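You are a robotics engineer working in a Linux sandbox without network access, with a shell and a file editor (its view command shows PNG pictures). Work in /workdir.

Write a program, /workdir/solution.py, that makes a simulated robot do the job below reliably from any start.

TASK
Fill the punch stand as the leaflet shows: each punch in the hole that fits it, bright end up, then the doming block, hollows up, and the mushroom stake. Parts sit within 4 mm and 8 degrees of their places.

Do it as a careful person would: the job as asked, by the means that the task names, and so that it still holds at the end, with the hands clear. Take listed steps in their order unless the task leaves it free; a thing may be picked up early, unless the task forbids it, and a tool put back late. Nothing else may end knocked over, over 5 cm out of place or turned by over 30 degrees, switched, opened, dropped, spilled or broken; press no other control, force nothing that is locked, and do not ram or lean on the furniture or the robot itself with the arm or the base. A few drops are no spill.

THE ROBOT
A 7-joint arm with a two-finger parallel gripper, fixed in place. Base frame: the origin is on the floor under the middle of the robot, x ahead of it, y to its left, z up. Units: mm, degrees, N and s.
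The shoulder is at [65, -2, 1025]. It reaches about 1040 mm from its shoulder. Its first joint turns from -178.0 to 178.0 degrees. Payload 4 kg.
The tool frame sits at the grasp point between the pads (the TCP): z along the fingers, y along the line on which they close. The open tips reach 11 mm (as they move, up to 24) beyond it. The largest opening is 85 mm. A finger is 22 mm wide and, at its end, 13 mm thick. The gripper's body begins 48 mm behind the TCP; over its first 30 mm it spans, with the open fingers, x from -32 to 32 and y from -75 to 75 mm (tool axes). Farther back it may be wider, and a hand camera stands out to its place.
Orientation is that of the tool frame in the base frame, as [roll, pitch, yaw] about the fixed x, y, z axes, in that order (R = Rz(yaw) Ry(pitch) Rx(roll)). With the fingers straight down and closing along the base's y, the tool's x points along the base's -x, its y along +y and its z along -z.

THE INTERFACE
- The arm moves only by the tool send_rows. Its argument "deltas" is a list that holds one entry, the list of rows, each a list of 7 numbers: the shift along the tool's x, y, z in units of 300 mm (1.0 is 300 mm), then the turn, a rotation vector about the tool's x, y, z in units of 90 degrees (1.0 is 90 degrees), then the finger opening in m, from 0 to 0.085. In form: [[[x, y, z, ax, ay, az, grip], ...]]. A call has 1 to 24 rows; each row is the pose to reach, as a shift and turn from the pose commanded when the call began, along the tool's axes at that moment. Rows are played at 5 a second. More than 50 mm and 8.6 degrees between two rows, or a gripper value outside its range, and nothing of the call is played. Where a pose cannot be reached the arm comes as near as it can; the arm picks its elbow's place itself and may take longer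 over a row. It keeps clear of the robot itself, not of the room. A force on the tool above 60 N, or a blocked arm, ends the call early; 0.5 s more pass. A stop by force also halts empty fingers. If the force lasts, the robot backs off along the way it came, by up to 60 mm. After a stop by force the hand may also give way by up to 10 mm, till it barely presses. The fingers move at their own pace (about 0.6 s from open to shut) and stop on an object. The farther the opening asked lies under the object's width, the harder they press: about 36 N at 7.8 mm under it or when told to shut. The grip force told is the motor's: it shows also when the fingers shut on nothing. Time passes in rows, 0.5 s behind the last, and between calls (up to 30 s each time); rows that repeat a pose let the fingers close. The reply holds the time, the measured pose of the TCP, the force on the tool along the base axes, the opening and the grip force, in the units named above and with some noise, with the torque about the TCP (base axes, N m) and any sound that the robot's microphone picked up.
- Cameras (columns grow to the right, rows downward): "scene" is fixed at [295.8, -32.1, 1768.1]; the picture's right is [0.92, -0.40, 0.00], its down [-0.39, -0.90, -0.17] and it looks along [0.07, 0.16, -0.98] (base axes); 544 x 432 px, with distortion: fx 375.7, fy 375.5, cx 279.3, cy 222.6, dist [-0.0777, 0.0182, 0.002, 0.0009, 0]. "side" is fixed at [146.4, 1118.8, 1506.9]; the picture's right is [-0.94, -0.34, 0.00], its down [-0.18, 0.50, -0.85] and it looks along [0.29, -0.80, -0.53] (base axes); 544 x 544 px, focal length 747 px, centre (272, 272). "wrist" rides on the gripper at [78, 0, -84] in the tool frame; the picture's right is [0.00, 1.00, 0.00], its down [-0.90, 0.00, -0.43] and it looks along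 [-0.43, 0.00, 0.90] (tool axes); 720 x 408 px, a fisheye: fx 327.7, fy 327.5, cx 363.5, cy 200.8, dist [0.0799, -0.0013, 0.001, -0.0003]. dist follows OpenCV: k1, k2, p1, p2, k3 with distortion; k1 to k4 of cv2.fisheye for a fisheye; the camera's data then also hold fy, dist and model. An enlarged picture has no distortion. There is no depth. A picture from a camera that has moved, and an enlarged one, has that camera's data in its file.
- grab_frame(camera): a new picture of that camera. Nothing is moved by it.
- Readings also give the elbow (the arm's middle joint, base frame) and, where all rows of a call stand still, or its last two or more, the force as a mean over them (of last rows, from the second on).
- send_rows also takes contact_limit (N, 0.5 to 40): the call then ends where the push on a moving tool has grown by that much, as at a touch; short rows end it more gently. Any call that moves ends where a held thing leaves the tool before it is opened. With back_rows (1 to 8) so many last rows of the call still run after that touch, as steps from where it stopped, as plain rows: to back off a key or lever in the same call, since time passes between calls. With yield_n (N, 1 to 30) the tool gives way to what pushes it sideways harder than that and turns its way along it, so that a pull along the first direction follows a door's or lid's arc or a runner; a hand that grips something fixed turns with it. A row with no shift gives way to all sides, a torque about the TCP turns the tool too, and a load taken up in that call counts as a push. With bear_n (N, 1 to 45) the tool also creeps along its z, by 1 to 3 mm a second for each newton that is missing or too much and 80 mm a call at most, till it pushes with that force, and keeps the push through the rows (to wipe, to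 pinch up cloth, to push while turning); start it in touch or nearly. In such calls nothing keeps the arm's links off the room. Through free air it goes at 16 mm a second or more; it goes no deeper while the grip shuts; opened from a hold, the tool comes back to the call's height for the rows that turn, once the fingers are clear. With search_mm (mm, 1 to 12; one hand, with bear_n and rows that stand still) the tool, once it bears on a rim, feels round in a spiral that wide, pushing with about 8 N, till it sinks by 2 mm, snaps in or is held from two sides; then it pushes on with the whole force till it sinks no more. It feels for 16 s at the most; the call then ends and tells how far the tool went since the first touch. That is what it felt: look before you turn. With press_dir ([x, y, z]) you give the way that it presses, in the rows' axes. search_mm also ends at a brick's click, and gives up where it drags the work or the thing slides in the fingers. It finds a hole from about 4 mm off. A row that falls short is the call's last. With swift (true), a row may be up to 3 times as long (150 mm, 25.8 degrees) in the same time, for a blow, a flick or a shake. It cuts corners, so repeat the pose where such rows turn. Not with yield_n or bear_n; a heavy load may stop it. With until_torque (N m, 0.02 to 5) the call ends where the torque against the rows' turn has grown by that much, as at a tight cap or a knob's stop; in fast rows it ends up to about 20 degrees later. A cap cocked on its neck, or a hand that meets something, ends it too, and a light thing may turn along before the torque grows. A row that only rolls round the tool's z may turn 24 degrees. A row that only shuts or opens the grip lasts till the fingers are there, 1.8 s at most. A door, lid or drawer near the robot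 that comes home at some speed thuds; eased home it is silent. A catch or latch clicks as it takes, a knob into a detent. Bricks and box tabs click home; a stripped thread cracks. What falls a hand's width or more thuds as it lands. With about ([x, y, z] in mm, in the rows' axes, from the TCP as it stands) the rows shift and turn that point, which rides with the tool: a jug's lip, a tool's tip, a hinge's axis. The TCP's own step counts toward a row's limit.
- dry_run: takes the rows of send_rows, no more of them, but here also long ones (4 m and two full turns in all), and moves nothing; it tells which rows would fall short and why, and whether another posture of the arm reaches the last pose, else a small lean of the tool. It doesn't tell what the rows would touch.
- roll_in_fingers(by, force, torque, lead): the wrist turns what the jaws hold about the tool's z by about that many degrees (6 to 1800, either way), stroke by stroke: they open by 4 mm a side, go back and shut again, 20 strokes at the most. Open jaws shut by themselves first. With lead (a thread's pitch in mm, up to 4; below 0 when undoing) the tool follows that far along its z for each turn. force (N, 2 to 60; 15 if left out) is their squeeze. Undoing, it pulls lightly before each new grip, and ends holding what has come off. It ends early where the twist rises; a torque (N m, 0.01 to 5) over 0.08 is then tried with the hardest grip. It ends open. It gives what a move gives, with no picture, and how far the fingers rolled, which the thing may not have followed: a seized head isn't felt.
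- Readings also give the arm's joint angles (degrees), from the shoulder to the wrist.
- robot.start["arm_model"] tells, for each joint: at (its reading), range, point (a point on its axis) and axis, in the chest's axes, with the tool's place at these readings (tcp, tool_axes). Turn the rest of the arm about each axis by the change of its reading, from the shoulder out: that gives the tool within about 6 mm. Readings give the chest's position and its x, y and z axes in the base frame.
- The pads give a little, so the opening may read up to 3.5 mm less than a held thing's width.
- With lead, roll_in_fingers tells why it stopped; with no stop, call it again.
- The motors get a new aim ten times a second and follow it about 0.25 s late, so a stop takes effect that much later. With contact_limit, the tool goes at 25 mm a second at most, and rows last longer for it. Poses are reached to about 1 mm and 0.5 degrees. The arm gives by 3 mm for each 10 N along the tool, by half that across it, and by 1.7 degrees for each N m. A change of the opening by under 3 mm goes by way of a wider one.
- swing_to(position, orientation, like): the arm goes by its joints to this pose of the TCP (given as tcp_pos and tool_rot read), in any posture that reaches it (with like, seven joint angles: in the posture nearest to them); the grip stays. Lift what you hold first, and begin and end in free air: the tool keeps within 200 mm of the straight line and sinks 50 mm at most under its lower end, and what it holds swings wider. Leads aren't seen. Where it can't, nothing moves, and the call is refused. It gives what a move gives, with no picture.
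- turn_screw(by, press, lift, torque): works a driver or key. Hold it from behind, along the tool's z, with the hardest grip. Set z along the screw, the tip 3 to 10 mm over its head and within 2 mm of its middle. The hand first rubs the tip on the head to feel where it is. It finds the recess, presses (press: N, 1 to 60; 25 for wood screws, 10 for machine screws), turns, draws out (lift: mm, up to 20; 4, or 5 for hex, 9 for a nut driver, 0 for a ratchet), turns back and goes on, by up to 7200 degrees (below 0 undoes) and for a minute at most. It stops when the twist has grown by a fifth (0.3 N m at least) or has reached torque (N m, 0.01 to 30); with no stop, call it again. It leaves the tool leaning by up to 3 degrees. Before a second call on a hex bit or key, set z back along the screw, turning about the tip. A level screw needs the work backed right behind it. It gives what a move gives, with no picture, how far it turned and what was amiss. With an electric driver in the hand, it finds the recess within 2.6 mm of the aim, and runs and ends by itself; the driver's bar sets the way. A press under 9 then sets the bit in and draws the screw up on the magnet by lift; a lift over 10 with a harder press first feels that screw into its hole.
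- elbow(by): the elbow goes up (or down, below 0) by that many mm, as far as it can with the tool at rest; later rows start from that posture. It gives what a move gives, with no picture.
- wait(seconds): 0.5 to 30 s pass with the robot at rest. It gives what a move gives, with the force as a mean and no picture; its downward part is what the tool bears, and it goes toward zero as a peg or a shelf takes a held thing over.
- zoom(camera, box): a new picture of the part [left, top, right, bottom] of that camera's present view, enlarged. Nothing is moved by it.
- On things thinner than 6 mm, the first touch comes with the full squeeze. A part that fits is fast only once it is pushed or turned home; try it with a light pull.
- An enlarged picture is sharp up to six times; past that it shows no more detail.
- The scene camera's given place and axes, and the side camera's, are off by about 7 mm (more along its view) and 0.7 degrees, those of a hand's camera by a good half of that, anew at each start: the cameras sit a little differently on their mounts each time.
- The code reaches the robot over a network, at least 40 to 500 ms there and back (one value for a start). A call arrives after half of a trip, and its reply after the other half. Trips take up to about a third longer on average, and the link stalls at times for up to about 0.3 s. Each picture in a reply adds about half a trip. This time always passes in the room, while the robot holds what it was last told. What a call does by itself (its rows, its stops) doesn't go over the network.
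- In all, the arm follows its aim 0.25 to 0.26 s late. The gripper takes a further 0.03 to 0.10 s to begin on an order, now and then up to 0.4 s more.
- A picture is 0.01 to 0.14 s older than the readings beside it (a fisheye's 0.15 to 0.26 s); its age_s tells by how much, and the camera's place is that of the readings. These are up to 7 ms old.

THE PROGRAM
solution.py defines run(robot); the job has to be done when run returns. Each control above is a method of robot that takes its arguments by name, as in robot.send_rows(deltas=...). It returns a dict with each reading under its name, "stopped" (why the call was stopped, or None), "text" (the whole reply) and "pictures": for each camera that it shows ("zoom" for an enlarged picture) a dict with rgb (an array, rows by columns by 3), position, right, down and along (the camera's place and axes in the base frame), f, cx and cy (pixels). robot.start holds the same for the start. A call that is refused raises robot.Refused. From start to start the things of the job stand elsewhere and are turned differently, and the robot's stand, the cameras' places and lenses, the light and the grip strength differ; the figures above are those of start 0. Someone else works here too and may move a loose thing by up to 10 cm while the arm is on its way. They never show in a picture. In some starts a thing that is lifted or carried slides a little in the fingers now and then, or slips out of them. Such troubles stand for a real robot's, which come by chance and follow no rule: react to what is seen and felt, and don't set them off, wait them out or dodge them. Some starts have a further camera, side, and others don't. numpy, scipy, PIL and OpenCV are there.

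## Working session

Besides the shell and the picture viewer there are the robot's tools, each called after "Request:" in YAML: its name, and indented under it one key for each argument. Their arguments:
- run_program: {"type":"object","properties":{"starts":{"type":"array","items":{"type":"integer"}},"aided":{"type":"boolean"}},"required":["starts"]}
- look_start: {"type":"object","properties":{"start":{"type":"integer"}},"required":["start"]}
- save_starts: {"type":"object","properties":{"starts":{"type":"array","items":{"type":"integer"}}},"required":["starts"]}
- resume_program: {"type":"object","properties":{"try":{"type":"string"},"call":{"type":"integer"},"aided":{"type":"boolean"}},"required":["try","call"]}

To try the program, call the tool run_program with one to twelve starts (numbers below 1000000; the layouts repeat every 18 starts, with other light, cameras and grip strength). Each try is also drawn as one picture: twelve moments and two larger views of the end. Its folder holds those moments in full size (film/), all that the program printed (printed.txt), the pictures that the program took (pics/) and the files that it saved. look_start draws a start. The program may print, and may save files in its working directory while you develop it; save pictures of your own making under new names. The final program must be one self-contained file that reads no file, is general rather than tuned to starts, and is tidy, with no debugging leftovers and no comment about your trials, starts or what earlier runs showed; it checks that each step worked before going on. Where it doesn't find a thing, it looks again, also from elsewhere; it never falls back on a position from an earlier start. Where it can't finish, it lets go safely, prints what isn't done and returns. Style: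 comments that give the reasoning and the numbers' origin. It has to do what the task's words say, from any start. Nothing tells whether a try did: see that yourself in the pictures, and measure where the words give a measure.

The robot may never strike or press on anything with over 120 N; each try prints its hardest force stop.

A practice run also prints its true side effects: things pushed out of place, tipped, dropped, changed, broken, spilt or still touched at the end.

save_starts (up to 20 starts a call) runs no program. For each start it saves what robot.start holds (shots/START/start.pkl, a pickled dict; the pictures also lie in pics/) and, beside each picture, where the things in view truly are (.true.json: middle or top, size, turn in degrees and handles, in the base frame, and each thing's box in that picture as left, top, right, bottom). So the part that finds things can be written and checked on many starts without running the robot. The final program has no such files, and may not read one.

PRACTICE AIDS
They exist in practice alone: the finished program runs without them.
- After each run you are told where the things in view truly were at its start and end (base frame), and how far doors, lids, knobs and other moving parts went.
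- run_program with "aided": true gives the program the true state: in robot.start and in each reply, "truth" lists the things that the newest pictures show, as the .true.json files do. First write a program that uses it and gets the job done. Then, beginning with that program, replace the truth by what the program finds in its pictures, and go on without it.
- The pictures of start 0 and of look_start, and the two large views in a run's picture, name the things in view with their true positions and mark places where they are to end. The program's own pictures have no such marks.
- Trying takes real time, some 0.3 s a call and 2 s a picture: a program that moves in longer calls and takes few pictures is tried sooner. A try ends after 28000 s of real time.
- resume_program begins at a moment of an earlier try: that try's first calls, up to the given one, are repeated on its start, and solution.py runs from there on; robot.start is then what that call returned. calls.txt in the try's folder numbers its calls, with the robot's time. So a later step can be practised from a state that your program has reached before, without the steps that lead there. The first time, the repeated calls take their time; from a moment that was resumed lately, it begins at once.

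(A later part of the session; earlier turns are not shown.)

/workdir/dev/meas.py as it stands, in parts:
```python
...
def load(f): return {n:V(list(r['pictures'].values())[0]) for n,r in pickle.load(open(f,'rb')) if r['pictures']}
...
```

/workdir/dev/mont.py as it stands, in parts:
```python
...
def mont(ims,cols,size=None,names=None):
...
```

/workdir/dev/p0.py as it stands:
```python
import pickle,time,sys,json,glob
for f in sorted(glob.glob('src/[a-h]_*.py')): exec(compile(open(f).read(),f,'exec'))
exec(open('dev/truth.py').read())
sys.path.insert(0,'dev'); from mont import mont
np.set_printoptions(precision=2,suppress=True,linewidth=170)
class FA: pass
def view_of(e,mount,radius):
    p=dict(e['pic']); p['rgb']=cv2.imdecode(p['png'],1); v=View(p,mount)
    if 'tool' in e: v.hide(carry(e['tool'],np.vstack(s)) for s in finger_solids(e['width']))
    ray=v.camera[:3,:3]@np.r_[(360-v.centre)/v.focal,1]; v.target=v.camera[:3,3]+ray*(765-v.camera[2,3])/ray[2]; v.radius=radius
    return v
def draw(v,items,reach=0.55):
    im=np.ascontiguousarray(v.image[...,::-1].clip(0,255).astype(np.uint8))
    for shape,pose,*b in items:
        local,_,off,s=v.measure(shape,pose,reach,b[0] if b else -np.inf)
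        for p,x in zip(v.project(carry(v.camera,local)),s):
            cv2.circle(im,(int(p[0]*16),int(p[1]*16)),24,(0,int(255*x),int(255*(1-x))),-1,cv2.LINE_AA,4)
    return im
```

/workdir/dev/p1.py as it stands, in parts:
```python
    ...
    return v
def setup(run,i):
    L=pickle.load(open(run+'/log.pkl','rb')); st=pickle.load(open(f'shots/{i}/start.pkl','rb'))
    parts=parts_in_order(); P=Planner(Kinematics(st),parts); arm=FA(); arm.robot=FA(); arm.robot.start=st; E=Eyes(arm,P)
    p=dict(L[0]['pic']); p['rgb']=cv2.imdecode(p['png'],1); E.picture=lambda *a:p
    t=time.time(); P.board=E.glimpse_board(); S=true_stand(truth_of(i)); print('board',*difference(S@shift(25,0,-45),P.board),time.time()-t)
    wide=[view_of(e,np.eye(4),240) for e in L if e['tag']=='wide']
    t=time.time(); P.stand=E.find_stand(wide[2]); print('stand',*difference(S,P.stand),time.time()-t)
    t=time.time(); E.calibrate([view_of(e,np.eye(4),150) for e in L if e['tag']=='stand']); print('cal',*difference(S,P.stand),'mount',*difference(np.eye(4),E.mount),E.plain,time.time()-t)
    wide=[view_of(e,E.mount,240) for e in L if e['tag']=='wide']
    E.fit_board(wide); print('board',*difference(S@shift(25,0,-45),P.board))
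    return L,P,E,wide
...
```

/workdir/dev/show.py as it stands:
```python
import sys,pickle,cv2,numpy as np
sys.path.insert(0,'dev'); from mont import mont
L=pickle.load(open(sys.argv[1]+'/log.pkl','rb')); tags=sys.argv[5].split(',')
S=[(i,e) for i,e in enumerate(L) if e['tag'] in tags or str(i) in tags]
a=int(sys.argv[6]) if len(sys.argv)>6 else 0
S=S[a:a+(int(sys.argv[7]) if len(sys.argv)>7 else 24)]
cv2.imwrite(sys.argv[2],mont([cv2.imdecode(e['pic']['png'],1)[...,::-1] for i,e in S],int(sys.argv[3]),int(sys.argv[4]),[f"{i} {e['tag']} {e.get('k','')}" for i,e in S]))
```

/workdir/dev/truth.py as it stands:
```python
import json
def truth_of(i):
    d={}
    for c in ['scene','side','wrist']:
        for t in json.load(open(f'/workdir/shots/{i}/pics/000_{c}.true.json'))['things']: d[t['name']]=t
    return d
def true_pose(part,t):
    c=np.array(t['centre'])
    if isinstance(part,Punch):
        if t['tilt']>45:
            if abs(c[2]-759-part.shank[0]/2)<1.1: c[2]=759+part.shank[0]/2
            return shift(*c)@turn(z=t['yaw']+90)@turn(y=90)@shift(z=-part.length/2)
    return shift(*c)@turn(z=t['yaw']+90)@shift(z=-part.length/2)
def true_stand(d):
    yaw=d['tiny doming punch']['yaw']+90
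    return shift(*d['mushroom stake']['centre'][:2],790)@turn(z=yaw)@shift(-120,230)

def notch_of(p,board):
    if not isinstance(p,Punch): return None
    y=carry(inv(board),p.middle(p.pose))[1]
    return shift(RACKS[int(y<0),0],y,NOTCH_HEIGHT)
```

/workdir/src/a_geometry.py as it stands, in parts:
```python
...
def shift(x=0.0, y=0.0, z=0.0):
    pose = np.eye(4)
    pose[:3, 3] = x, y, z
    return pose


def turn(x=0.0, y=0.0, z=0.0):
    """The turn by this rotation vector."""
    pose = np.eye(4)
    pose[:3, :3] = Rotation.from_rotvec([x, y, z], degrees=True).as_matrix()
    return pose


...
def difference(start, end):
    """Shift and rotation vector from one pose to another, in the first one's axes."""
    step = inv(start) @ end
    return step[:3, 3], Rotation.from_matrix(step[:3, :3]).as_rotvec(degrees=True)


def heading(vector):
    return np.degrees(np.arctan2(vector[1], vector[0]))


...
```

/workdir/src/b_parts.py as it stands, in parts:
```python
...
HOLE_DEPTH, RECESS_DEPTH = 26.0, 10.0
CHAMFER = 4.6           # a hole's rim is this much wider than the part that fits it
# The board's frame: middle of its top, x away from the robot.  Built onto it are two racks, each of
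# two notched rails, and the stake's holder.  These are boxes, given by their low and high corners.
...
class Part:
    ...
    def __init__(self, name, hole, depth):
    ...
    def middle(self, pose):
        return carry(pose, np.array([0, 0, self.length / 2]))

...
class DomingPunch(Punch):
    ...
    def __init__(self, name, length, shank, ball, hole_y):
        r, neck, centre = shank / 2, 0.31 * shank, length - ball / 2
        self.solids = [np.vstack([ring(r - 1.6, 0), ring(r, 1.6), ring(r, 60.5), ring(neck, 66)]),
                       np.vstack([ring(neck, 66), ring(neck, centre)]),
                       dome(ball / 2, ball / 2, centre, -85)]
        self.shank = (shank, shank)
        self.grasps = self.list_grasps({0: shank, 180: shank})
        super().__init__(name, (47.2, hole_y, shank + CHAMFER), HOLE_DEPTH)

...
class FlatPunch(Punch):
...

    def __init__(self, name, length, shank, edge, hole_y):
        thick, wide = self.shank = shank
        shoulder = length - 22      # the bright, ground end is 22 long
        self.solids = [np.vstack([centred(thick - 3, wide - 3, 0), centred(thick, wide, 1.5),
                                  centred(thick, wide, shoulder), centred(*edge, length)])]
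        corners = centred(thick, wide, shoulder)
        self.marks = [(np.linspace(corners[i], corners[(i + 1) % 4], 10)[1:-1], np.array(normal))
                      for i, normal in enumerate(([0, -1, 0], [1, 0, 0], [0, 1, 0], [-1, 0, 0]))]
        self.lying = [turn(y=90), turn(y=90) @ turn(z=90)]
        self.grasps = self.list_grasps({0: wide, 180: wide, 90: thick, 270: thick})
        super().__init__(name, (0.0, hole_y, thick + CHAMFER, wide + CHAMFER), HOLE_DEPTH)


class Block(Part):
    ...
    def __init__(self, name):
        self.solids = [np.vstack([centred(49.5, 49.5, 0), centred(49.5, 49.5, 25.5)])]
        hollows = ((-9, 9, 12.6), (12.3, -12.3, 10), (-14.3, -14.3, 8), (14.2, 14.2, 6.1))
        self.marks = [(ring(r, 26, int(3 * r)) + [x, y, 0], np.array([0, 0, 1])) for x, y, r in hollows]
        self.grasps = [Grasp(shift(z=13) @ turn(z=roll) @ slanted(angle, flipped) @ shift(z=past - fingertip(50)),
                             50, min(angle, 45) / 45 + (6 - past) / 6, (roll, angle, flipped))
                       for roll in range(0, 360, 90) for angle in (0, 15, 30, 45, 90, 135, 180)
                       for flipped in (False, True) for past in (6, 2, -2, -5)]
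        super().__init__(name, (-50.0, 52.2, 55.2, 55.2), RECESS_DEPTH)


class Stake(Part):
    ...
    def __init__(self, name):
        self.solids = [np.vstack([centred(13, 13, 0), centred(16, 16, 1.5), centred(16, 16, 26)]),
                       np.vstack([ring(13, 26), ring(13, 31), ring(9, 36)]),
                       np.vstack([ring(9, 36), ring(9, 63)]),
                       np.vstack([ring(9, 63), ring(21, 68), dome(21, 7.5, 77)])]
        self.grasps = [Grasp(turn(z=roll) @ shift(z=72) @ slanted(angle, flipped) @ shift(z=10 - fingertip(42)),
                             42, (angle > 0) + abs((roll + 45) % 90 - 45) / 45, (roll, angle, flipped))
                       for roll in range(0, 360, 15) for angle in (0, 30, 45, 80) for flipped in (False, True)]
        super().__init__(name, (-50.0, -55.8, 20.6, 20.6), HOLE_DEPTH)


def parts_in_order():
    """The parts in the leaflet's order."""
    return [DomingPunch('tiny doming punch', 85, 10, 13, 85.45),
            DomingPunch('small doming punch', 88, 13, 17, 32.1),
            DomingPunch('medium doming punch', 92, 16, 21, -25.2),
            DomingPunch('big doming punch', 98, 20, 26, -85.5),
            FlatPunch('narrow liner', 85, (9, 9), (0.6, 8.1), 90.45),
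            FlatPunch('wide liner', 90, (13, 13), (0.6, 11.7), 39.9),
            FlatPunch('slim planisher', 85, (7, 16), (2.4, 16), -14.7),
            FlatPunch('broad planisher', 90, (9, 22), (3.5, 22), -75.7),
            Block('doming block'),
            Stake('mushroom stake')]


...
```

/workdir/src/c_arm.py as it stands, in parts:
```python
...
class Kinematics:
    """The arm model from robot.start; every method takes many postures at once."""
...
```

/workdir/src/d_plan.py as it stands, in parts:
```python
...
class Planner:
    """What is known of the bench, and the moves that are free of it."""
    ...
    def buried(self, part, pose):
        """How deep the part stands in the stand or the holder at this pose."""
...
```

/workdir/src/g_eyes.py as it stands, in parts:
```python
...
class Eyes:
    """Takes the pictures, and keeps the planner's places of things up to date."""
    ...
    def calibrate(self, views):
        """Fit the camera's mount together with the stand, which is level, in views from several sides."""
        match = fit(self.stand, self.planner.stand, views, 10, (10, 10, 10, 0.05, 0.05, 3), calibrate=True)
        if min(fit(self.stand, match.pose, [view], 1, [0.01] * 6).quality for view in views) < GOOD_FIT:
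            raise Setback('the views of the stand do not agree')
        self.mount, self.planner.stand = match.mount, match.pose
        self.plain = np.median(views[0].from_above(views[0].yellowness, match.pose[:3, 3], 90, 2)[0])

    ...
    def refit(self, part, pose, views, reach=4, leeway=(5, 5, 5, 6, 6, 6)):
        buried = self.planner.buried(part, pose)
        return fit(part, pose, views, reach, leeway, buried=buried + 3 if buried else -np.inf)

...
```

```bash
cd /workdir && export OMP_NUM_THREADS=1 OPENBLAS_NUM_THREADS=1; python3 - <<'EOF'
import re
s=open('src/b_parts.py').read()
s=s.replace("CHAMFER = 4.6           # a hole's rim is this much wider than the part that fits it\n","")
s=s.replace("super().__init__(name, (47.2, hole_y, shank + CHAMFER), HOLE_DEPTH)","super().__init__(name, (47.15, hole_y, shank + 4.4), HOLE_DEPTH)")
s=s.replace("def __init__(self, name, length, shank, edge, hole_y):","def __init__(self, name, length, shank, edge, hole_y, rim):")
s=s.replace("super().__init__(name, (0.0, hole_y, thick + CHAMFER, wide + CHAMFER), HOLE_DEPTH)","super().__init__(name, (0.0, hole_y, thick + 2.6, rim), HOLE_DEPTH)")
s=s.replace("(-50.0, 52.2, 55.2, 55.2)","(-49.8, 52.2, 53.8, 55.2)").replace("(-50.0, -55.8, 20.6, 20.6)","(-49.8, -55.25, 19.3, 20.5)")
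s=s.replace("13, 85.45)","13, 85.3)").replace("17, 32.1)","17, 32.0)").replace("21, -25.2)","21, -25.1)").replace("26, -85.5)","26, -85.4)")
s=s.replace("(0.6, 8.1), 90.45)","(0.6, 8.1), 90.3, 13.5)").replace("(0.6, 11.7), 39.9)","(0.6, 11.7), 39.75, 16.7)").replace("(2.4, 16), -14.7)","(2.4, 16), -14.6, 19.7)").replace("(3.5, 22), -75.7)","(3.5, 22), -75.3, 26.5)")
open('src/b_parts.py','w').write(s)
s=open('src/g_eyes.py').read()
s=s.replace("""        match = fit(self.stand, self.planner.stand, views, 10, (10, 10, 10, 0.05, 0.05, 3), calibrate=True)
        if min(""","""        level = shift(*self.planner.stand[:3, 3]) @ turn(z=heading(self.planner.stand[:3, 0]))
        match = fit(self.stand, level, views, 25, (10, 10, 10, 0.05, 0.05, 3), calibrate=True)
        if min(""")
open('src/g_eyes.py','w').write(s)
EOF
cat > dev/p2.py <<'EOF'
exec(open('dev/p0.py').read())
rng=np.random.default_rng(0)
for run,i in (('runs/006_start0',0),('runs/006_start8',8)):
    L=pickle.load(open(run+'/log.pkl','rb')); st=pickle.load(open(f'shots/{i}/start.pkl','rb'))
    parts=parts_in_order(); P=Planner(Kinematics(st),parts); arm=FA(); E=Eyes(arm,P); S=true_stand(truth_of(i))
    V=[view_of(e,np.eye(4),150) for e in L if e['tag'] in ('stand','wide')]
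    m0=fit(E.stand,S,V,10,(10,10,10,0.05,0.05,3),calibrate=True); true=[v.camera.copy() for v in V]
    print(m0.quality,*difference(S,m0.pose),*difference(np.eye(4),m0.mount),[round(float(fit(E.stand,m0.pose,[v],1,[0.01]*6).quality),2) for v in V])
    for n in range(8):
        err=shift(*rng.normal(0,5,3))@turn(*rng.normal(0,0.5,3))
        for v,c in zip(V,true): v.camera=v.told=c@inv(err)
        g=V[2].camera@inv(true[2])@m0.pose; g=shift(*g[:3,3])@turn(z=heading(g[:3,0]))
        out=[]
        for reach in (10,25,40):
            for v in V: v.camera=v.told
            t=time.time(); m=fit(E.stand,g,V,reach,(10,10,10,0.05,0.05,3),calibrate=True); out.append((round(float(m.quality),2),norm(difference(err,m.mount)[0]).round(2)))
        print(*difference(np.eye(4),err),out,round(time.time()-t,1))
EOF
python3 dev/p2.py
```

```text
0.9177859 [ 0.14 -0.04 -0.64] [-0.    0.02  0.03] [1.51 5.81 2.74] [0.02 0.02 0.07] [0.96, 0.93, 0.93, 0.92, 0.94, 0.84, 0.94]
[ 0.63 -0.66  3.2 ] [ 0.05 -0.27  0.18] [(0.92, np.float64(0.03)), (0.92, np.float64(0.03)), (0.92, np.float64(0.03))] 0.9
[ 6.52  4.74 -3.52] [-0.63 -0.31  0.02] [(0.38, np.float64(12.33)), (0.92, np.float64(0.04)), (0.92, np.float64(0.04))] 0.9
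[-11.63  -1.09  -6.23] [-0.37 -0.27 -0.16] [(0.42, np.float64(14.21)), (0.92, np.float64(0.05)), (0.92, np.float64(0.05))] 0.7
[ 2.06  5.21 -0.64] [ 0.68 -0.33  0.18] [(0.92, np.float64(0.03)), (0.92, np.float64(0.03)), (0.92, np.float64(0.03))] 0.7
[ 4.52  0.47 -3.72] [-0.46 -0.23  0.11] [(0.92, np.float64(0.04)), (0.92, np.float64(0.04)), (0.92, np.float64(0.04))] 0.7
[-5.05 -1.05 -0.8 ] [0.27 0.11 0.18] [(0.92, np.float64(0.03)), (0.92, np.float64(0.03)), (0.92, np.float64(0.03))] 0.8
[-3.27 -0.65  3.92] [ 0.75 -0.63  0.76] [(0.6, np.float64(4.5)), (0.92, np.float64(0.01)), (0.92, np.float64(0.0))] 0.7
[6.73 3.91 1.32] [-0.16  0.73  0.98] [(0.37, np.float64(12.4)), (0.92, np.float64(0.01)), (0.92, np.float64(0.01))] 0.7
0.91922426 [ 0.24 -0.07 -0.09] [ 0.02 -0.    0.04] [-0.76 -2.24  1.46] [0.08 0.27 0.12] [0.92, 0.87, 0.94, 0.93, 0.94, 0.85, 0.96]
[9.01 6.58 1.79] [-0.6  -0.    0.33] [(0.38, np.float64(9.5)), (0.92, np.float64(0.05)), (0.92, np.float64(0.05))] 0.8
[-6.44  1.98  2.15] [ 0.35 -0.59 -0.33] [(0.92, np.float64(0.02)), (0.92, np.float64(0.02)), (0.92, np.float64(0.02))] 0.7
[-2.18 -5.85  8.7 ] [-0.25  0.16 -0.13] [(0.92, np.float64(0.04)), (0.92, np.float64(0.04)), (0.92, np.float64(0.04))] 0.7
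[7.92 6.6  3.17] [-1.1   0.03  0.34] [(0.35, np.float64(12.79)), (0.92, np.float64(0.04)), (0.92, np.float64(0.04))] 0.7
[ 5.02 -3.09  9.11] [-0.66 -0.33  0.47] [(0.92, np.float64(0.07)), (0.92, np.float64(0.07)), (0.92, np.float64(0.07))] 0.7
[ 0.25 10.01  0.94] [-0.32 -0.19 -0.55] [(0.41, np.float64(9.65)), (0.92, np.float64(0.04)), (0.92, np.float64(0.04))] 0.8
[-6.39  3.15  2.91] [ 0.65 -0.38  0.84] [(0.92, np.float64(0.04)), (0.92, np.float64(0.05)), (0.92, np.float64(0.04))] 0.9
[-1.44  7.87 -2.16] [-0.37  0.12  0.52] [(0.92, np.float64(0.04)), (0.92, np.float64(0.04)), (0.92, np.float64(0.04))] 0.7
```

```bash
cd /workdir && export OMP_NUM_THREADS=1 OPENBLAS_NUM_THREADS=1; sed -i 's/views, 25, (10, 10, 10, 0.05/views, 30, (10, 10, 10, 0.05/' src/g_eyes.py; python3 - <<'EOF'
s=open('dev/p1.py').read()
a=s.index('def setup')
s="exec(open('dev/p0.py').read())\n"+s[a:]
s=s.replace("for e in L if e['tag']=='stand']);","for e in L[::-1] if e['tag'] in ('stand','wide')]);")
open('dev/p1.py','w').write(s)
EOF
python3 dev/p1.py
```

```text
board [-2. -2.  0.] [0. 0. 0.] 2.2572290897369385
stand [4.36 4.19 2.2 ] [-0.12  0.07  0.08] 1.4972116947174072
cal [ 0.14 -0.04 -0.64] [-0.    0.02  0.03] mount [1.51 5.81 2.74] [0.02 0.02 0.07] 0.36120784 1.4692654609680176
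board [-0.05  0.18 -0.65] [-0.    0.02  0.18]
[(0.65, array([651., 398., 765.])), (0.65, array([651., 398., 765.])), (0.57, array([653., 398., 777.])), (0.57, array([653., 398., 777.])), (0.51, array([ 615., -122.,  765.])), (0.51, array([ 615., -122.,  765.])), (0.48, array([723., 518., 765.])), (0.48, array([723., 518., 765.])), (0.45, array([717., 283., 777.])), (0.45, array([717., 283., 777.]))] 28.94003438949585
fits 121 31.4
   broad planisher [ 0.15 -0.02 -0.12] [-0.1  0.1 -1.4] [(168, 0.92, 'broad ', 1), (111, 0.74, 'broad ', -1), (19, 0.46, 'mushro', -1), (17, 0.45, 'mushro', 1), (17, 0.45, 'mushro', -1)]
   medium doming punch [ 0.53  0.86 -0.96] [0.  0.1 0. ] [(143, 0.88, 'medium', 1), (57, 0.59, 'slim p', 1), (50, 0.57, 'slim p', -1), (50, 0.56, 'wide l', 1), (43, 0.54, 'wide l', -1)]
   narrow liner [-0.39  0.36 -0.53] [-0.1 -0.1 -4.3] [(135, 0.89, 'narrow', 1), (76, 0.67, 'narrow', -1), (68, 0.64, 'slim p', 1), (49, 0.57, 'slim p', -1), (46, 0.55, 'slim p', 1)]
   tiny doming punch [ 0.27 -0.14 -0.53] [-0.   0.2 -0. ] [(126, 0.88, 'tiny d', 1), (72, 0.66, 'narrow', 1), (68, 0.63, 'slim p', 1), (47, 0.58, 'tiny d', -1), (44, 0.55, 'slim p', -1)]
   slim planisher [ -7.71 604.55   4.17] [ 0.  -0.   6.3] [(65, 0.62, 'slim p', 1), (55, 0.58, 'medium', -1), (53, 0.58, 'slim p', -1), (50, 0.56, 'wide l', 1), (43, 0.54, 'wide l', -1)]
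   doming block [-215.61   26.99  -10.32] [-56.8  63.3  64.9] [(44, 0.58, 'doming', 1), (44, 0.58, 'doming', 1), (44, 0.58, 'doming', 1), (44, 0.58, 'doming', 1), (-58, 0.24, 'doming', -1)]
   elsewhere [0.56, 0.56, 0.61, 0.63]
fits 53 13.7
   wide liner [0.05 0.31 0.14] [-0.1 -0.1 -0.4] [(158, 0.9, 'wide l', 1), (58, 0.59, 'wide l', 1), (48, 0.57, 'small ', 1), (28, 0.5, 'small ', -1), (3, 0.41, 'wide l', -1)]
   big doming punch [ 0.06  0.35 -0.58] [-0.1  0.1 -0. ] [(141, 0.84, 'big do', 1), (18, 0.46, 'big do', -1), (4, 0.41, 'mushro', 1), (-1, 0.4, 'mushro', 1), (-8, 0.38, 'mushro', 1)]
   small doming punch [-0.34 -0.26  0.07] [-0.2  0.4 -0. ] [(124, 0.84, 'small ', 1), (52, 0.57, 'wide l', 1), (51, 0.57, 'wide l', 1), (42, 0.55, 'small ', -1), (39, 0.53, 'wide l', -1)]
   elsewhere [0.42, 0.42, 0.51, 0.6]
fits 20 6.4
   mushroom stake [ 0.13  0.11 -0.65] [   0.4   -0.  -156.6] [(102, 0.83, 'mushro', 1), (101, 0.83, 'mushro', 1), (101, 0.83, 'mushro', 1), (101, 0.82, 'mushro', 1), (99, 0.82, 'mushro', 1)]
   elsewhere [0.16, 0.19, 0.27, 0.28]
fits 0 0.0
   elsewhere []
board [ 8. 14.  0.] [0. 0. 0.] 2.33567214012146
stand [-1.86 -1.97  1.19] [-0.    0.15  0.15] 1.4634900093078613
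cal [ 0.24 -0.07 -0.09] [ 0.02 -0.    0.04] mount [-0.77 -2.24  1.46] [0.08 0.27 0.12] 0.3776269 1.0634613037109375
board [-0.    0.05 -0.09] [ 0.02 -0.    0.17]
[(0.74, array([759., 373., 766.])), (0.74, array([759., 373., 766.])), (0.54, array([753., 362., 778.])), (0.54, array([753., 362., 778.])), (0.51, array([ 764., -123.,  766.])), (0.51, array([ 764., -123.,  766.])), (0.49, array([873., 517., 766.])), (0.49, array([873., 517., 766.])), (0.44, array([463., -16., 778.])), (0.44, array([463., -16., 778.]))] 28.49179768562317
fits 117 31.0
   broad planisher [ 0.2  -0.21  0.83] [ 0.   0.  -1.6] [(151, 0.87, 'broad ', 1), (115, 0.75, 'broad ', -1), (25, 0.47, 'mushro', -1), (20, 0.46, 'mushro', 1), (17, 0.45, 'mushro', 1)]
   narrow liner [-0.27  0.09  0.56] [-0.1 -0.1 -5. ] [(136, 0.89, 'narrow', 1), (81, 0.69, 'narrow', -1), (72, 0.65, 'slim p', 1), (56, 0.61, 'narrow', -1), (45, 0.55, 'wide l', 1)]
   medium doming punch [0.54 0.47 0.09] [ 0.1 -0.1 -0. ] [(135, 0.85, 'medium', 1), (51, 0.58, 'small ', 1), (51, 0.56, 'wide l', -1), (50, 0.56, 'wide l', 1), (48, 0.56, 'slim p', 1)]
   tiny doming punch [ 0.38 -0.3   0.3 ] [-0.   0.1 -0. ] [(127, 0.88, 'tiny d', 1), (47, 0.58, 'tiny d', -1), (33, 0.51, 'slim p', 1), (24, 0.48, 'narrow', -1), (20, 0.47, 'small ', 1)]
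   slim planisher [ -7.97 604.13   5.4 ] [179.8   6.2  -1.1] [(72, 0.64, 'slim p', -1), (71, 0.64, 'slim p', 1), (51, 0.58, 'small ', 1), (51, 0.56, 'wide l', -1), (39, 0.53, 'medium', -1)]
   elsewhere [0.48, 0.48, 0.48, 0.54]
fits 83 18.8
   wide liner [0.27 0.33 0.68] [-0.1 -0.1 -0.2] [(164, 0.92, 'wide l', 1), (60, 0.59, 'wide l', -1), (38, 0.54, 'small ', 1), (29, 0.5, 'small ', -1), (-16, 0.35, 'big do', -1)]
   big doming punch [0.31 0.36 0.04] [-0.   0.1 -0. ] [(143, 0.84, 'big do', 1), (18, 0.46, 'big do', -1), (9, 0.43, 'mushro', 1), (-2, 0.39, 'mushro', 1), (-7, 0.38, 'mushro', 1)]
   small doming punch [ 0.02 -0.14  0.79] [-0.   0.1 -0. ] [(132, 0.88, 'small ', 1), (62, 0.61, 'wide l', 1), (56, 0.6, 'small ', -1), (46, 0.55, 'wide l', 1), (38, 0.52, 'wide l', -1)]
   elsewhere [0.47, 0.47, 0.56, 0.6]
fits 86 13.7
   mushroom stake [-0.14 -0.26 -0.04] [ -0.4   0.9 179.4] [(97, 0.82, 'mushro', 1), (97, 0.81, 'mushro', 1), (97, 0.81, 'mushro', 1), (97, 0.81, 'mushro', 1), (96, 0.81, 'mushro', 1)]
   elsewhere [0.45, 0.45, 0.45, 0.45]
fits 40 6.5
   doming block [ 0.22 -0.34  0.27] [-0.1  0.3  0.1] [(244, 0.88, 'doming', 1), (140, 0.93, 'doming', -1), (140, 0.93, 'doming', -1), (140, 0.93, 'doming', -1), (140, 0.93, 'doming', -1)]
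   elsewhere [0.33, 0.33, 0.33, 0.33]
```

```bash
cd /workdir && export OMP_NUM_THREADS=1 OPENBLAS_NUM_THREADS=1; python3 dev/show.py runs/006_start0 v/a.png 5 400 before,held,over,after 0 25; grep -v "^    [a-z]* [0-9]" runs/006_start0/printed.txt | cut -c1-200 | head -70
```

```text
tiny doming punch seat (0, 60, False) 0.8 10.0 plan 3.1
    truth {'name': 'tiny doming punch', 'centre': [453.0, 284.0, 764.0], 'size': [13.0, 13.0, 85.0], 'yaw': -90.0, 'tilt': 90, 'foot_top_z': [756.0, 772.0]}
    truth {'name': 'tiny doming punch', 'centre': [452.0, 283.0, 794.0], 'size': [13.0, 13.0, 85.0], 'yaw': -90.0, 'tilt': 90, 'foot_top_z': [786.0, 801.0]} [452.1 282.7 794.3]
SETBACK it slipped out of the fingers
t: 160.3
tcp_pos: [455.7, 282.5, 879.8]
tool_rot: [-178.3, 27.7, 1.8]
force: [0.7, 0.2, 0.2]
ft_torque: [-0.03, 0.06, 0.0]
gripper_width: 0.0
gripper_force: 28.4
joint angles: [19.2, 52.0, -17.2, 65.1, -1.9, 87.5, -30.9]
elbow: [372.1, 102.2, 1286.0]
chest position: [0.1, -0.1, 1024.8]
chest axes: [[1.0, 0.0, 0.0], [0.0, 1.0, 0.0], [0.0, 0.0, 1.0]]
[{'name': 'tiny doming punch', 'centre': [446.0, 285.0, 764.0], 'size': [13.0, 13.0, 85.0], 'yaw': -92.0, 'tilt': 90, 'foot_top_z': [755.0, 773.0]}]
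small doming punch seat (0, 64, False) 0.8 10.0 plan 3.8
    truth {'name': 'small doming punch', 'centre': [439.0, -226.0, 765.0], 'size': [17.0, 17.0, 88.0], 'yaw': 90.0, 'tilt': 90, 'foot_top_z': [755.0, 775.0]}
    truth {'name': 'small doming punch', 'centre': [437.0, -226.0, 795.0], 'size': [17.0, 17.0, 88.0], 'yaw': 90.0, 'tilt': 90, 'foot_top_z': [785.0, 804.0]} [ 437.5 -226.1  794.7]
SETBACK it slipped out of the fingers
t: 193.8
tcp_pos: [437.1, -224.8, 878.1]
tool_rot: [-175.8, 32.2, -178.1]
force: [-0.5, -0.9, -0.3]
ft_torque: [0.05, -0.01, -0.02]
gripper_width: 0.0
gripper_force: 29.2
joint angles: [-39.9, 20.9, 5.9, 131.6, -87.2, 21.8, -52.6]
elbow: [170.3, -97.0, 1419.4]
chest position: [0.1, -0.1, 1024.8]
chest axes: [[1.0, 0.0, 0.0], [0.0, 1.0, 0.0], [0.0, 0.0, 1.0]]
stopped: the held thing left the tool; the commanded pose is now the measured one
[{'name': 'small doming punch', 'centre': [444.0, -224.0, 765.0], 'size': [17.0, 17.0, 88.0], 'yaw': 91.0, 'tilt': 90, 'foot_top_z': [755.0, 775.0]}]
medium doming punch seat (0, 64, False) 0.7 6.0 plan 1.9
    truth {'name': 'medium doming punch', 'centre': [457.0, 427.0, 767.0], 'size': [21.0, 21.0, 92.0], 'yaw': -90.0, 'tilt': 90, 'foot_top_z': [755.0, 779.0]}
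    truth {'name': 'medium doming punch', 'centre': [457.0, 427.0, 796.0], 'size': [21.0, 21.0, 92.0], 'yaw': -90.0, 'tilt': 90, 'foot_top_z': [783.0, 808.0]} [456.8 427.4 795.9]
SETBACK it slipped out of the fingers
t: 228.0
tcp_pos: [459.9, 427.3, 881.9]
tool_rot: [-177.8, 24.4, 1.7]
force: [0.2, 0.0, 0.0]
ft_torque: [-0.01, -0.02, 0.0]
gripper_width: 0.0
gripper_force: 29.3
joint angles: [33.2, 61.9, -17.0, 41.2, -2.8, 95.1, -42.2]
elbow: [373.6, 198.2, 1224.2]
chest position: [0.1, -0.1, 1024.8]
chest axes: [[1.0, 0.0, 0.0], [0.0, 1.0, 0.0], [0.0, 0.0, 1.0]]
stopped: the held thing left the tool; the commanded pose is now the measured one
[{'name': 'medium doming punch', 'centre': [461.0, 430.0, 767.0], 'size': [21.0, 21.0, 92.0], 'yaw': -90.0, 'tilt': 90, 'foot_top_z': [755.0, 779.0]}]
big doming punch seat (0, 64, False) 0.2 0.0 plan 0.7
    truth {'name': 'big doming punch', 'centre': [439.0, -131.0, 769.0], 'size': [26.0, 26.0, 98.0], 'yaw': 90.0, 'tilt': 90, 'foot_top_z': [754.0, 784.0]}
    truth {'name': 'big doming punch', 'centre': [439.0, -132.0, 798.0], 'size': [26.0, 26.0, 98.0], 'yaw': 90.0, 'tilt': 90, 'foot_top_z': [783.0, 813.0]} [ 439.3 -132.2  799.1]
    truth {'name': 'big doming punch', 'centre': [524.0, 16.0, 853.0], 'size': [26.0, 26.0, 98.0], 'yaw': -162.0, 'tilt': 0, 'foot_top_z': [804.0, 902.0]} [524.1  16.5 853.6]
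    left [-0.7  0.2  4. ]
    truth {'name': 'big doming punch', 'centre': [524.0, 17.0, 813.0], 'size': [26.0, 26.0, 98.0], 'yaw': -162.0, 'tilt': 0, 'foot_top_z': [764.0, 862.0]} [524.2  16.5 809. ]
narrow liner seat (0, 31, False) 1.8 0.0 plan 1.6
    truth {'name': 'narrow liner', 'centre': [444.0, 381.0, 763.0], 'size': [9.0, 9.0, 85.0], 'yaw': 90.0, 'tilt': 90, 'foot_top_z': [759.0, 768.0]}
    truth {'name': 'narrow liner', 'centre': [445.0, 381.0, 792.0], 'size': [9.0, 9.0, 85.0], 'yaw': 90.0, 'tilt': 90, 'foot_top_z': [788.0, 797.0]} [445.7 381.6 792.6]
    truth {'name': 'narrow liner', 'centre': [478.0, 192.0, 847.0], 'size': [9.0, 9.0, 85.0], 'yaw': 90.0, 'tilt': 0, 'foot_top_z': [805.0, 890.0]} [477.9 192.8 846.7]
    left [0.5 0.1 3.5]
    truth {'name': 'narrow liner', 'centre': [477.0, 191.0, 806.0], 'size': [9.0, 9.0, 85.0], 'yaw': 90.0, 'tilt': 0, 'foot_top_z': [764.0, 849.0]} [477.  192.4 802.5]
SETBACK the arm cannot take it from where it lies
t: 349.2
tcp_pos: [526.7, 191.0, 873.0]
tool_rot: [179.8, -31.2, -179.9]
force: [0.3, 0.4, 0.2]
mean force: [-0.18, 0.06, 0.04]
ft_torque: [-0.01, -0.01, 0.01]
gripper_width: 21.1
```

View /workdir/v/a.png

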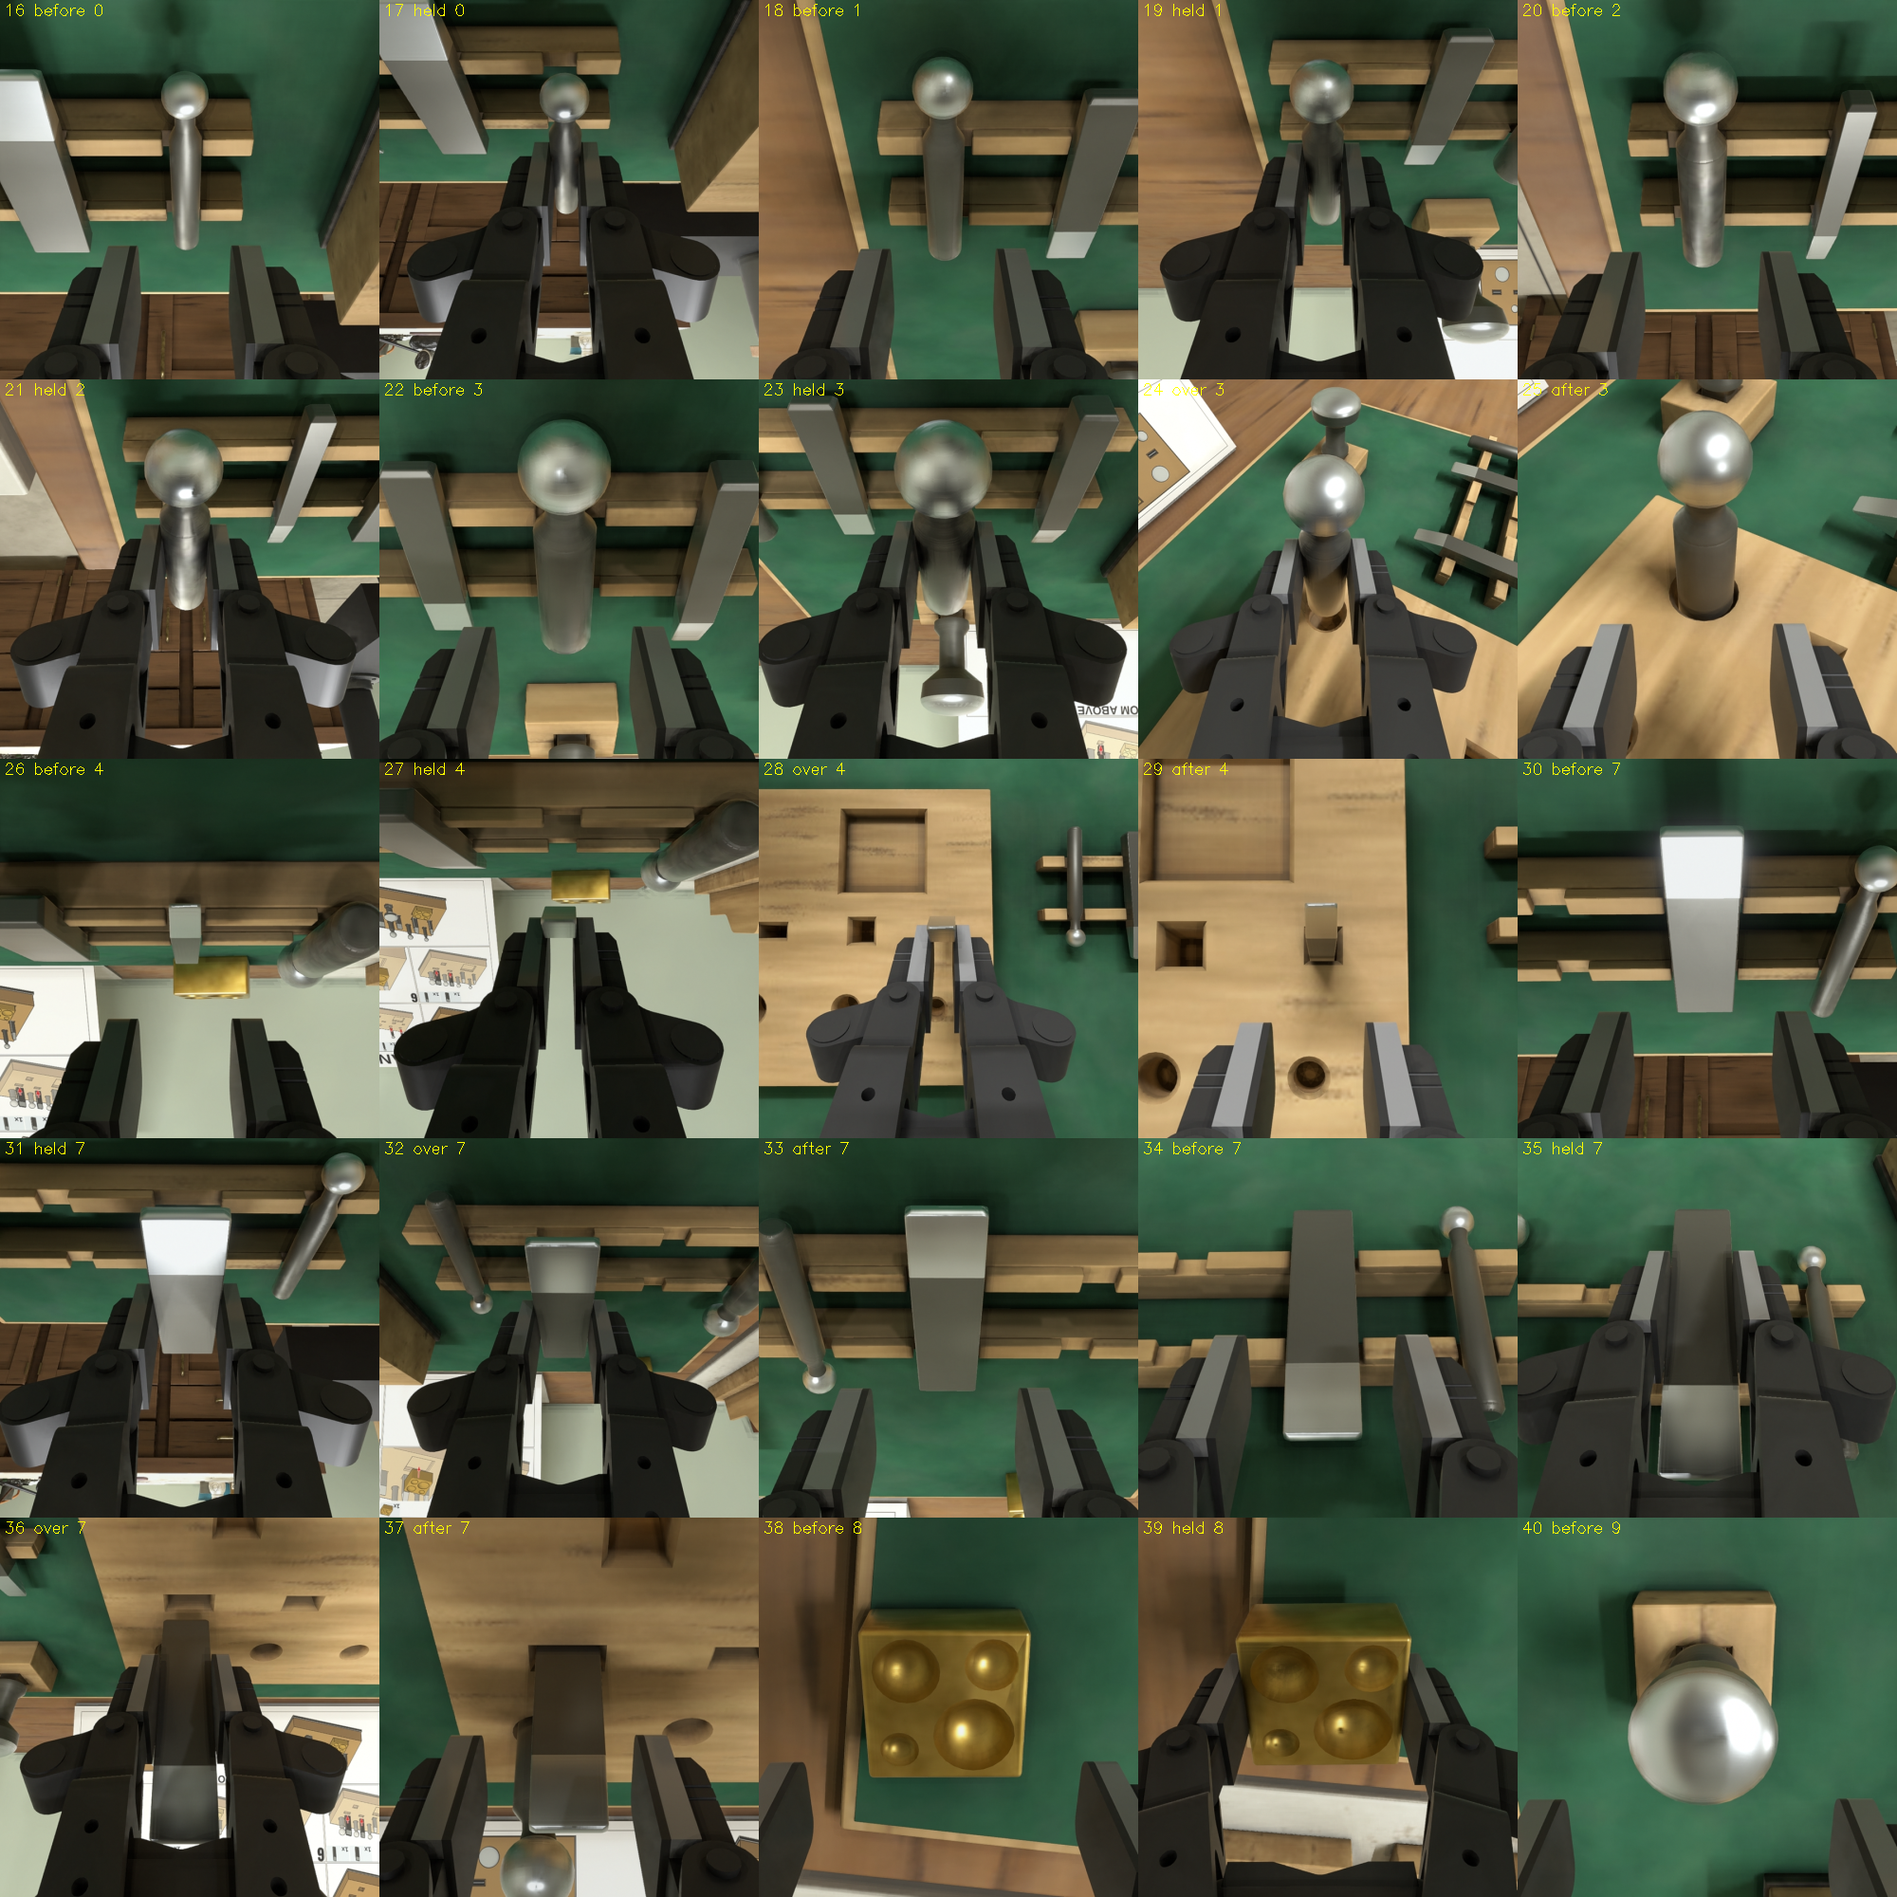

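```bash
cd /workdir && export OMP_NUM_THREADS=1 OPENBLAS_NUM_THREADS=1; cat > dev/p3.py <<'EOF'
exec(open('dev/p0.py').read())
def setup(run,i):
    L=pickle.load(open(run+'/log.pkl','rb')); st=pickle.load(open(f'shots/{i}/start.pkl','rb'))
    parts=parts_in_order(); P=Planner(Kinematics(st),parts); arm=FA(); arm.robot=FA(); arm.robot.start=st; E=Eyes(arm,P)
    S=true_stand(truth_of(i)); P.stand=S; P.board=S@shift(25,0,-45)
    E.calibrate([view_of(e,np.eye(4),150) for e in L[::-1] if e['tag'] in ('stand','wide')])
    return L,P,E
if __name__=='__main__':
  for run,i in (('runs/006_start0',0),('runs/006_start8',8)):
    L,P,E=setup(run,i); ims=[]
    for n,e in enumerate(L):
        if e['tag'] not in ('before','after','held','over'): continue
        part=P.parts[e['k']]; v=view_of(e,E.mount,62); tr=[t for t in e['truth'] if t['name']==part.name]
        if e['tag'] in ('held','over'):
            guess=e['tool']@inv(e['hold']); m=fit(part,guess,[v],4,(3,0.5,3,0.7,5,1.5),frame=e['tool']); b=-np.inf
        else:
            guess=e['poses'][e['k']]; m=E.refit(part,guess,[v],3,(2,2,2,3,3,3)); b=P.buried(part,guess); b=b+3 if b else -np.inf
        c=np.array(tr[0]['centre']) if tr else np.nan
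        R=e['tool'][:3,:3].T
        print(n,e['tag'],part.name[:6],'q %.2f'%m.quality,'sc %d'%m.score,'guess err',(R@(part.middle(guess)-c)).round(1),'fit err',(R@(part.middle(m.pose)-c)).round(1),'turn',(R@guess[:3,:3]@difference(guess,m.pose)[1]).round(1),tr[0]['tilt'] if tr else '')
        if e['tag'] in sys.argv[1:]: ims.append(draw(v,[(part,m.pose,b)]))
    cv2.imwrite(f'v/b{i}.png',mont(ims[:16],4,500))
EOF
python3 dev/p3.py over after
```

```text
16 before tiny d q 0.91 sc 57 guess err [0. 0. 0.] fit err [ 0.6 -0.1 -0.1] turn [ 0.   0.2 -0. ] 90
17 held tiny d q 0.96 sc 34 guess err [-0.1  0.3 -0.3] fit err [0.8 0.  0.1] turn [ 0.1  0.1 -0.2] 90
18 before small  q 0.95 sc 71 guess err [-0.2  0.  -0.4] fit err [ 0.3 -0.5 -0.1] turn [ 0.1  0.  -0.1] 90
19 held small  q 0.89 sc 39 guess err [-0.3 -0.1  0.5] fit err [-0.1 -0.4  1.2] turn [ 0.1  0.1 -0.3] 90
20 before medium q 0.87 sc 67 guess err [0. 0. 0.] fit err [ 0.7 -0.7  0.7] turn [ 0.  -0.2 -0. ] 90
21 held medium q 0.93 sc 51 guess err [-0.2 -0.4  0.2] fit err [ 0.3 -0.4  0.8] turn [-0.  -0.2 -0.1] 90
22 before big do q 0.92 sc 82 guess err [0. 0. 0.] fit err [0.4 0.1 0.2] turn [ 0.1  0.3 -0. ] 90
23 held big do q 0.90 sc 60 guess err [-0.8 -0.2 -0.9] fit err [ 0.1 -0.1  0.3] turn [-0.1 -0.1 -0. ] 90
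24 over big do q 0.90 sc 58 guess err [ 0.4 -0.4 -0.6] fit err [-0.1 -0.3 -0.6] turn [-0.1 -0.  -0.1] 0
25 after big do q 0.92 sc 56 guess err [-3.4  0.   2.2] fit err [-0.4  0.6  1. ] turn [-0.   0.5 -0. ] 0
26 before narrow q 0.97 sc 26 guess err [-0.9 -0.   0.6] fit err [-0.6  0.2  0.7] turn [ 0.2  0.3 -0.4] 90
27 held narrow q 0.60 sc 7 guess err [-0.9  0.6  0.3] fit err [-0.7  0.5  0.3] turn [ 0.   0.  -0.2] 90
28 over narrow q 0.30 sc 1 guess err [-0.1  0.8  0.3] fit err [-0.4  0.8  0. ] turn [-0.   0.1  0. ] 0
29 after narrow q 0.89 sc 16 guess err [-1.8  1.4  3. ] fit err [-2.   0.9  2.5] turn [ 0.1 -0.1 -0.2] 0
30 before broad  q 0.96 sc 82 guess err [-0.2  0.  -0.4] fit err [-0.7 -0.   1.8] turn [ 0.1 -0.2 -0.1] 90
31 held broad  q 0.97 sc 62 guess err [-0.3 -0.1 -0.7] fit err [-1.2 -0.2  1.4] turn [-0.  -0.4 -0.2] 90
32 over broad  q 0.85 sc 45 guess err [ 0.   0.4 -0.7] fit err [-1.8  0.3  0.6] turn [ 0.1  1.3 -0.2] 90
33 after broad  q 0.98 sc 84 guess err [ 0.8  0.  -1. ] fit err [ 0.2  0.2 -0.5] turn [-0.   0.5 -0. ] 90
34 before broad  q 0.92 sc 85 guess err [ 0.4 -0.  -0.2] fit err [ 0.1 -0.6 -0.4] turn [-0.1 -0.4 -0.1] 90
35 held broad  q 0.78 sc 32 guess err [ 0.3  0.8 -0. ] fit err [-0.3  0.3 -0.5] turn [ 0.1 -0.   0.4] 90
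36 over broad  q 0.87 sc 38 guess err [ 0.2  0.4 -0.1] fit err [-0.4 -0.6 -0.1] turn [0.5 0.3 0.3] 0
37 after broad  q 0.83 sc 47 guess err [ 2.7 -0.7  3.2] fit err [1.5 0.  2.9] turn [-0.1  1.   0.3] 0
38 before doming q 0.83 sc 110 guess err [0. 0. 0.] fit err [-0.1 -0.1  0.1] turn [-0.2 -0.8 -0. ] 0
39 held doming q 0.79 sc 82 guess err [ 0.1  0.  -0.2] fit err [-0.1 -0.1  0.4] turn [-0.1 -0.4 -0.1] 0
40 before mushro q 0.91 sc 59 guess err [0. 0. 0.] fit err [-0.6 -0.2  2.1] turn [-0.1  0.7  0.2] 0
41 held mushro q 0.90 sc 62 guess err [ 0.  -1.3 -1. ] fit err [-0.7 -0.5  1.9] turn [-1.6  0.8  1.1] 2
42 over mushro q 0.87 sc 58 guess err [-0.1 -0.8 -1.1] fit err [-1.1  0.1  2.1] turn [-1.6  0.9  1.1] 2
43 after mushro q 0.82 sc 43 guess err [ 0.8  1.  -0.2] fit err [0.1 0.9 2.3] turn [-2.1  3.6 -0.2] 0
16 before tiny d q 0.84 sc 59 guess err [0. 0. 0.] fit err [-0.1 -0.4  0.1] turn [ 0.   0.  -0.2] 90
17 before small  q 0.90 sc 48 guess err [-0.3 -0.  -0.4] fit err [ 0.  -0.7 -0.4] turn [ 0.   0.  -0.1] 90
18 held small  q 0.84 sc 24 guess err [-0.4  0.8  0.3] fit err [-0.   0.1  0.1] turn [ 0.3 -0.1 -0.5] 90
19 over small  q 0.95 sc 30 guess err [0.  0.8 0.1] fit err [-0.  -0.1  0.1] turn [ 0.5 -0.1 -0.7] 0
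20 after small  q 0.94 sc 34 guess err [-3.1 -0.2  2.6] fit err [-1.3 -0.8  1.8] turn [-0.1 -1.3 -0.1] 0
21 before medium q 0.89 sc 77 guess err [0. 0. 0.] fit err [ 0.7 -0.8  0.2] turn [ 0.  -0.9 -0.1] 90
22 before big do q 0.89 sc 66 guess err [0. 0. 0.] fit err [ 0.3 -0.3 -0.1] turn [-0.   0.1 -0.2] 90
23 held big do q 0.92 sc 46 guess err [-0.6  1.1 -0.4] fit err [-0.2 -0.  -0.7] turn [ 0.6  0.  -0.4] 90
24 over big do q 0.95 sc 47 guess err [-0.1  0.9 -0.8] fit err [-0.3 -0.5 -1. ] turn [ 0.7 -0.  -0.5] 0
25 after big do q 0.89 sc 45 guess err [-3.5  0.9  2.1] fit err [-1.1 -0.2  0.3] turn [ 0.3 -0.9 -0.3] 0
26 before narrow q 0.91 sc 51 guess err [-0.3 -0.  -0.4] fit err [ 0.3 -0.3 -0.6] turn [-0.1  0.1 -0. ] 90
27 held narrow q 0.95 sc 20 guess err [-0.4 -0.6  0. ] fit err [-0.4 -0.2 -0.2] turn [-0.1  0.1  0.2] 90
28 over narrow q 0.94 sc 18 guess err [ 0.4 -0.6 -0.1] fit err [-0.5 -0.5  0.1] turn [0.  0.5 0.4] 0
29 after narrow q 0.89 sc 34 guess err [-2.9 -1.5  2. ] fit err [-0.6 -0.9  2.9] turn [ 0.   0.3 -0.1] 0
30 before wide l q 0.96 sc 73 guess err [-0.2 -0.  -0.4] fit err [-0.8 -0.5  1.3] turn [-0.  -0.6 -0.1] 90
31 held wide l q 0.98 sc 44 guess err [-0.3  0.4 -0.2] fit err [-0.8  0.   1.1] turn [ 0.1 -0.4 -0.1] 90
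32 over wide l q 0.91 sc 35 guess err [-0.4  0.3 -0.3] fit err [-0.9 -0.1 -0.8] turn [ 0.1  0.4 -0.8] 1
33 after wide l q 0.94 sc 50 guess err [-4.  -0.9  0.9] fit err [-1.3 -0.9  0.8] turn [-0.  -1.1 -0. ] 0
34 before slim p q 0.99 sc 89 guess err [ 1.  -0.  -0.5] fit err [ 0.4 -0.4  0.8] turn [ 0.2  0.4 -0. ] 90
35 held slim p q 0.95 sc 55 guess err [ 0.5  0.3 -0.5] fit err [-0.  -0.5 -0.6] turn [0.3 0.4 0.4] 90
36 before broad  q 0.98 sc 98 guess err [ 0.   0.  -0.5] fit err [-0.2 -0.4  1.1] turn [-0.1  0.  -0. ] 90
37 held broad  q 0.95 sc 71 guess err [ 0.3 -0.5  0.3] fit err [ 0.2 -0.8  0.4] turn [ 0.1 -0.1  0. ] 90
38 before doming q 0.90 sc 131 guess err [0. 0. 0.] fit err [ 0.4 -0.3 -0.8] turn [-0.7 -0.2 -0.5] 0
39 held doming q 0.91 sc 107 guess err [-0.6  0.1  0.2] fit err [-0.1 -0.5  0.1] turn [ 0.  -0.2 -0.2] 0
40 over doming q 0.85 sc 94 guess err [ 0.4  0.2 -3.1] fit err [-0.4 -0.8 -0.7] turn [ 0.1  0.2 -0. ] 1
41 after doming q 0.89 sc 127 guess err [-0.1  0.   0.2] fit err [-0.5 -0.8 -0.1] turn [-0.7 -3.3 -0.3] 0
42 before doming q 0.85 sc 117 guess err [0. 0. 0.] fit err [0.1 0.5 1.3] turn [-0.4  0.8 -0.2] 0
43 held doming q 0.90 sc 105 guess err [-0.4 -0.4  0.8] fit err [-0.1 -0.9  0. ] turn [-0.   0.4 -0. ] 0
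44 over doming q 0.88 sc 103 guess err [-0.3  0.3 -4.8] fit err [-0.5 -0.   0. ] turn [-0.2 -0.3  0. ] 0
45 after doming q 0.83 sc 93 guess err [0.  0.8 0.3] fit err [-0.1  0.4  1.9] turn [-0.8  0.8 -0.1] 0
46 before mushro q 0.93 sc 63 guess err [0. 0. 0.] fit err [-0.7 -0.3  1.9] turn [-0.1  1.1 -0. ] 0
47 held mushro q 0.94 sc 68 guess err [0.3 0.1 0.6] fit err [-0.1 -0.4  1. ] turn [0.1 1.  0.1] 0
48 over mushro q 0.95 sc 71 guess err [ 0.4  0.3 -1.9] fit err [-0.3 -0.5  0.9] turn [ 0.5  0.7 -0.2] 1
49 after mushro q 0.95 sc 55 guess err [-1.   0.8 -0.2] fit err [-0.6  0.2  1.6] turn [-0.3  1.4 -0.1] 0
```

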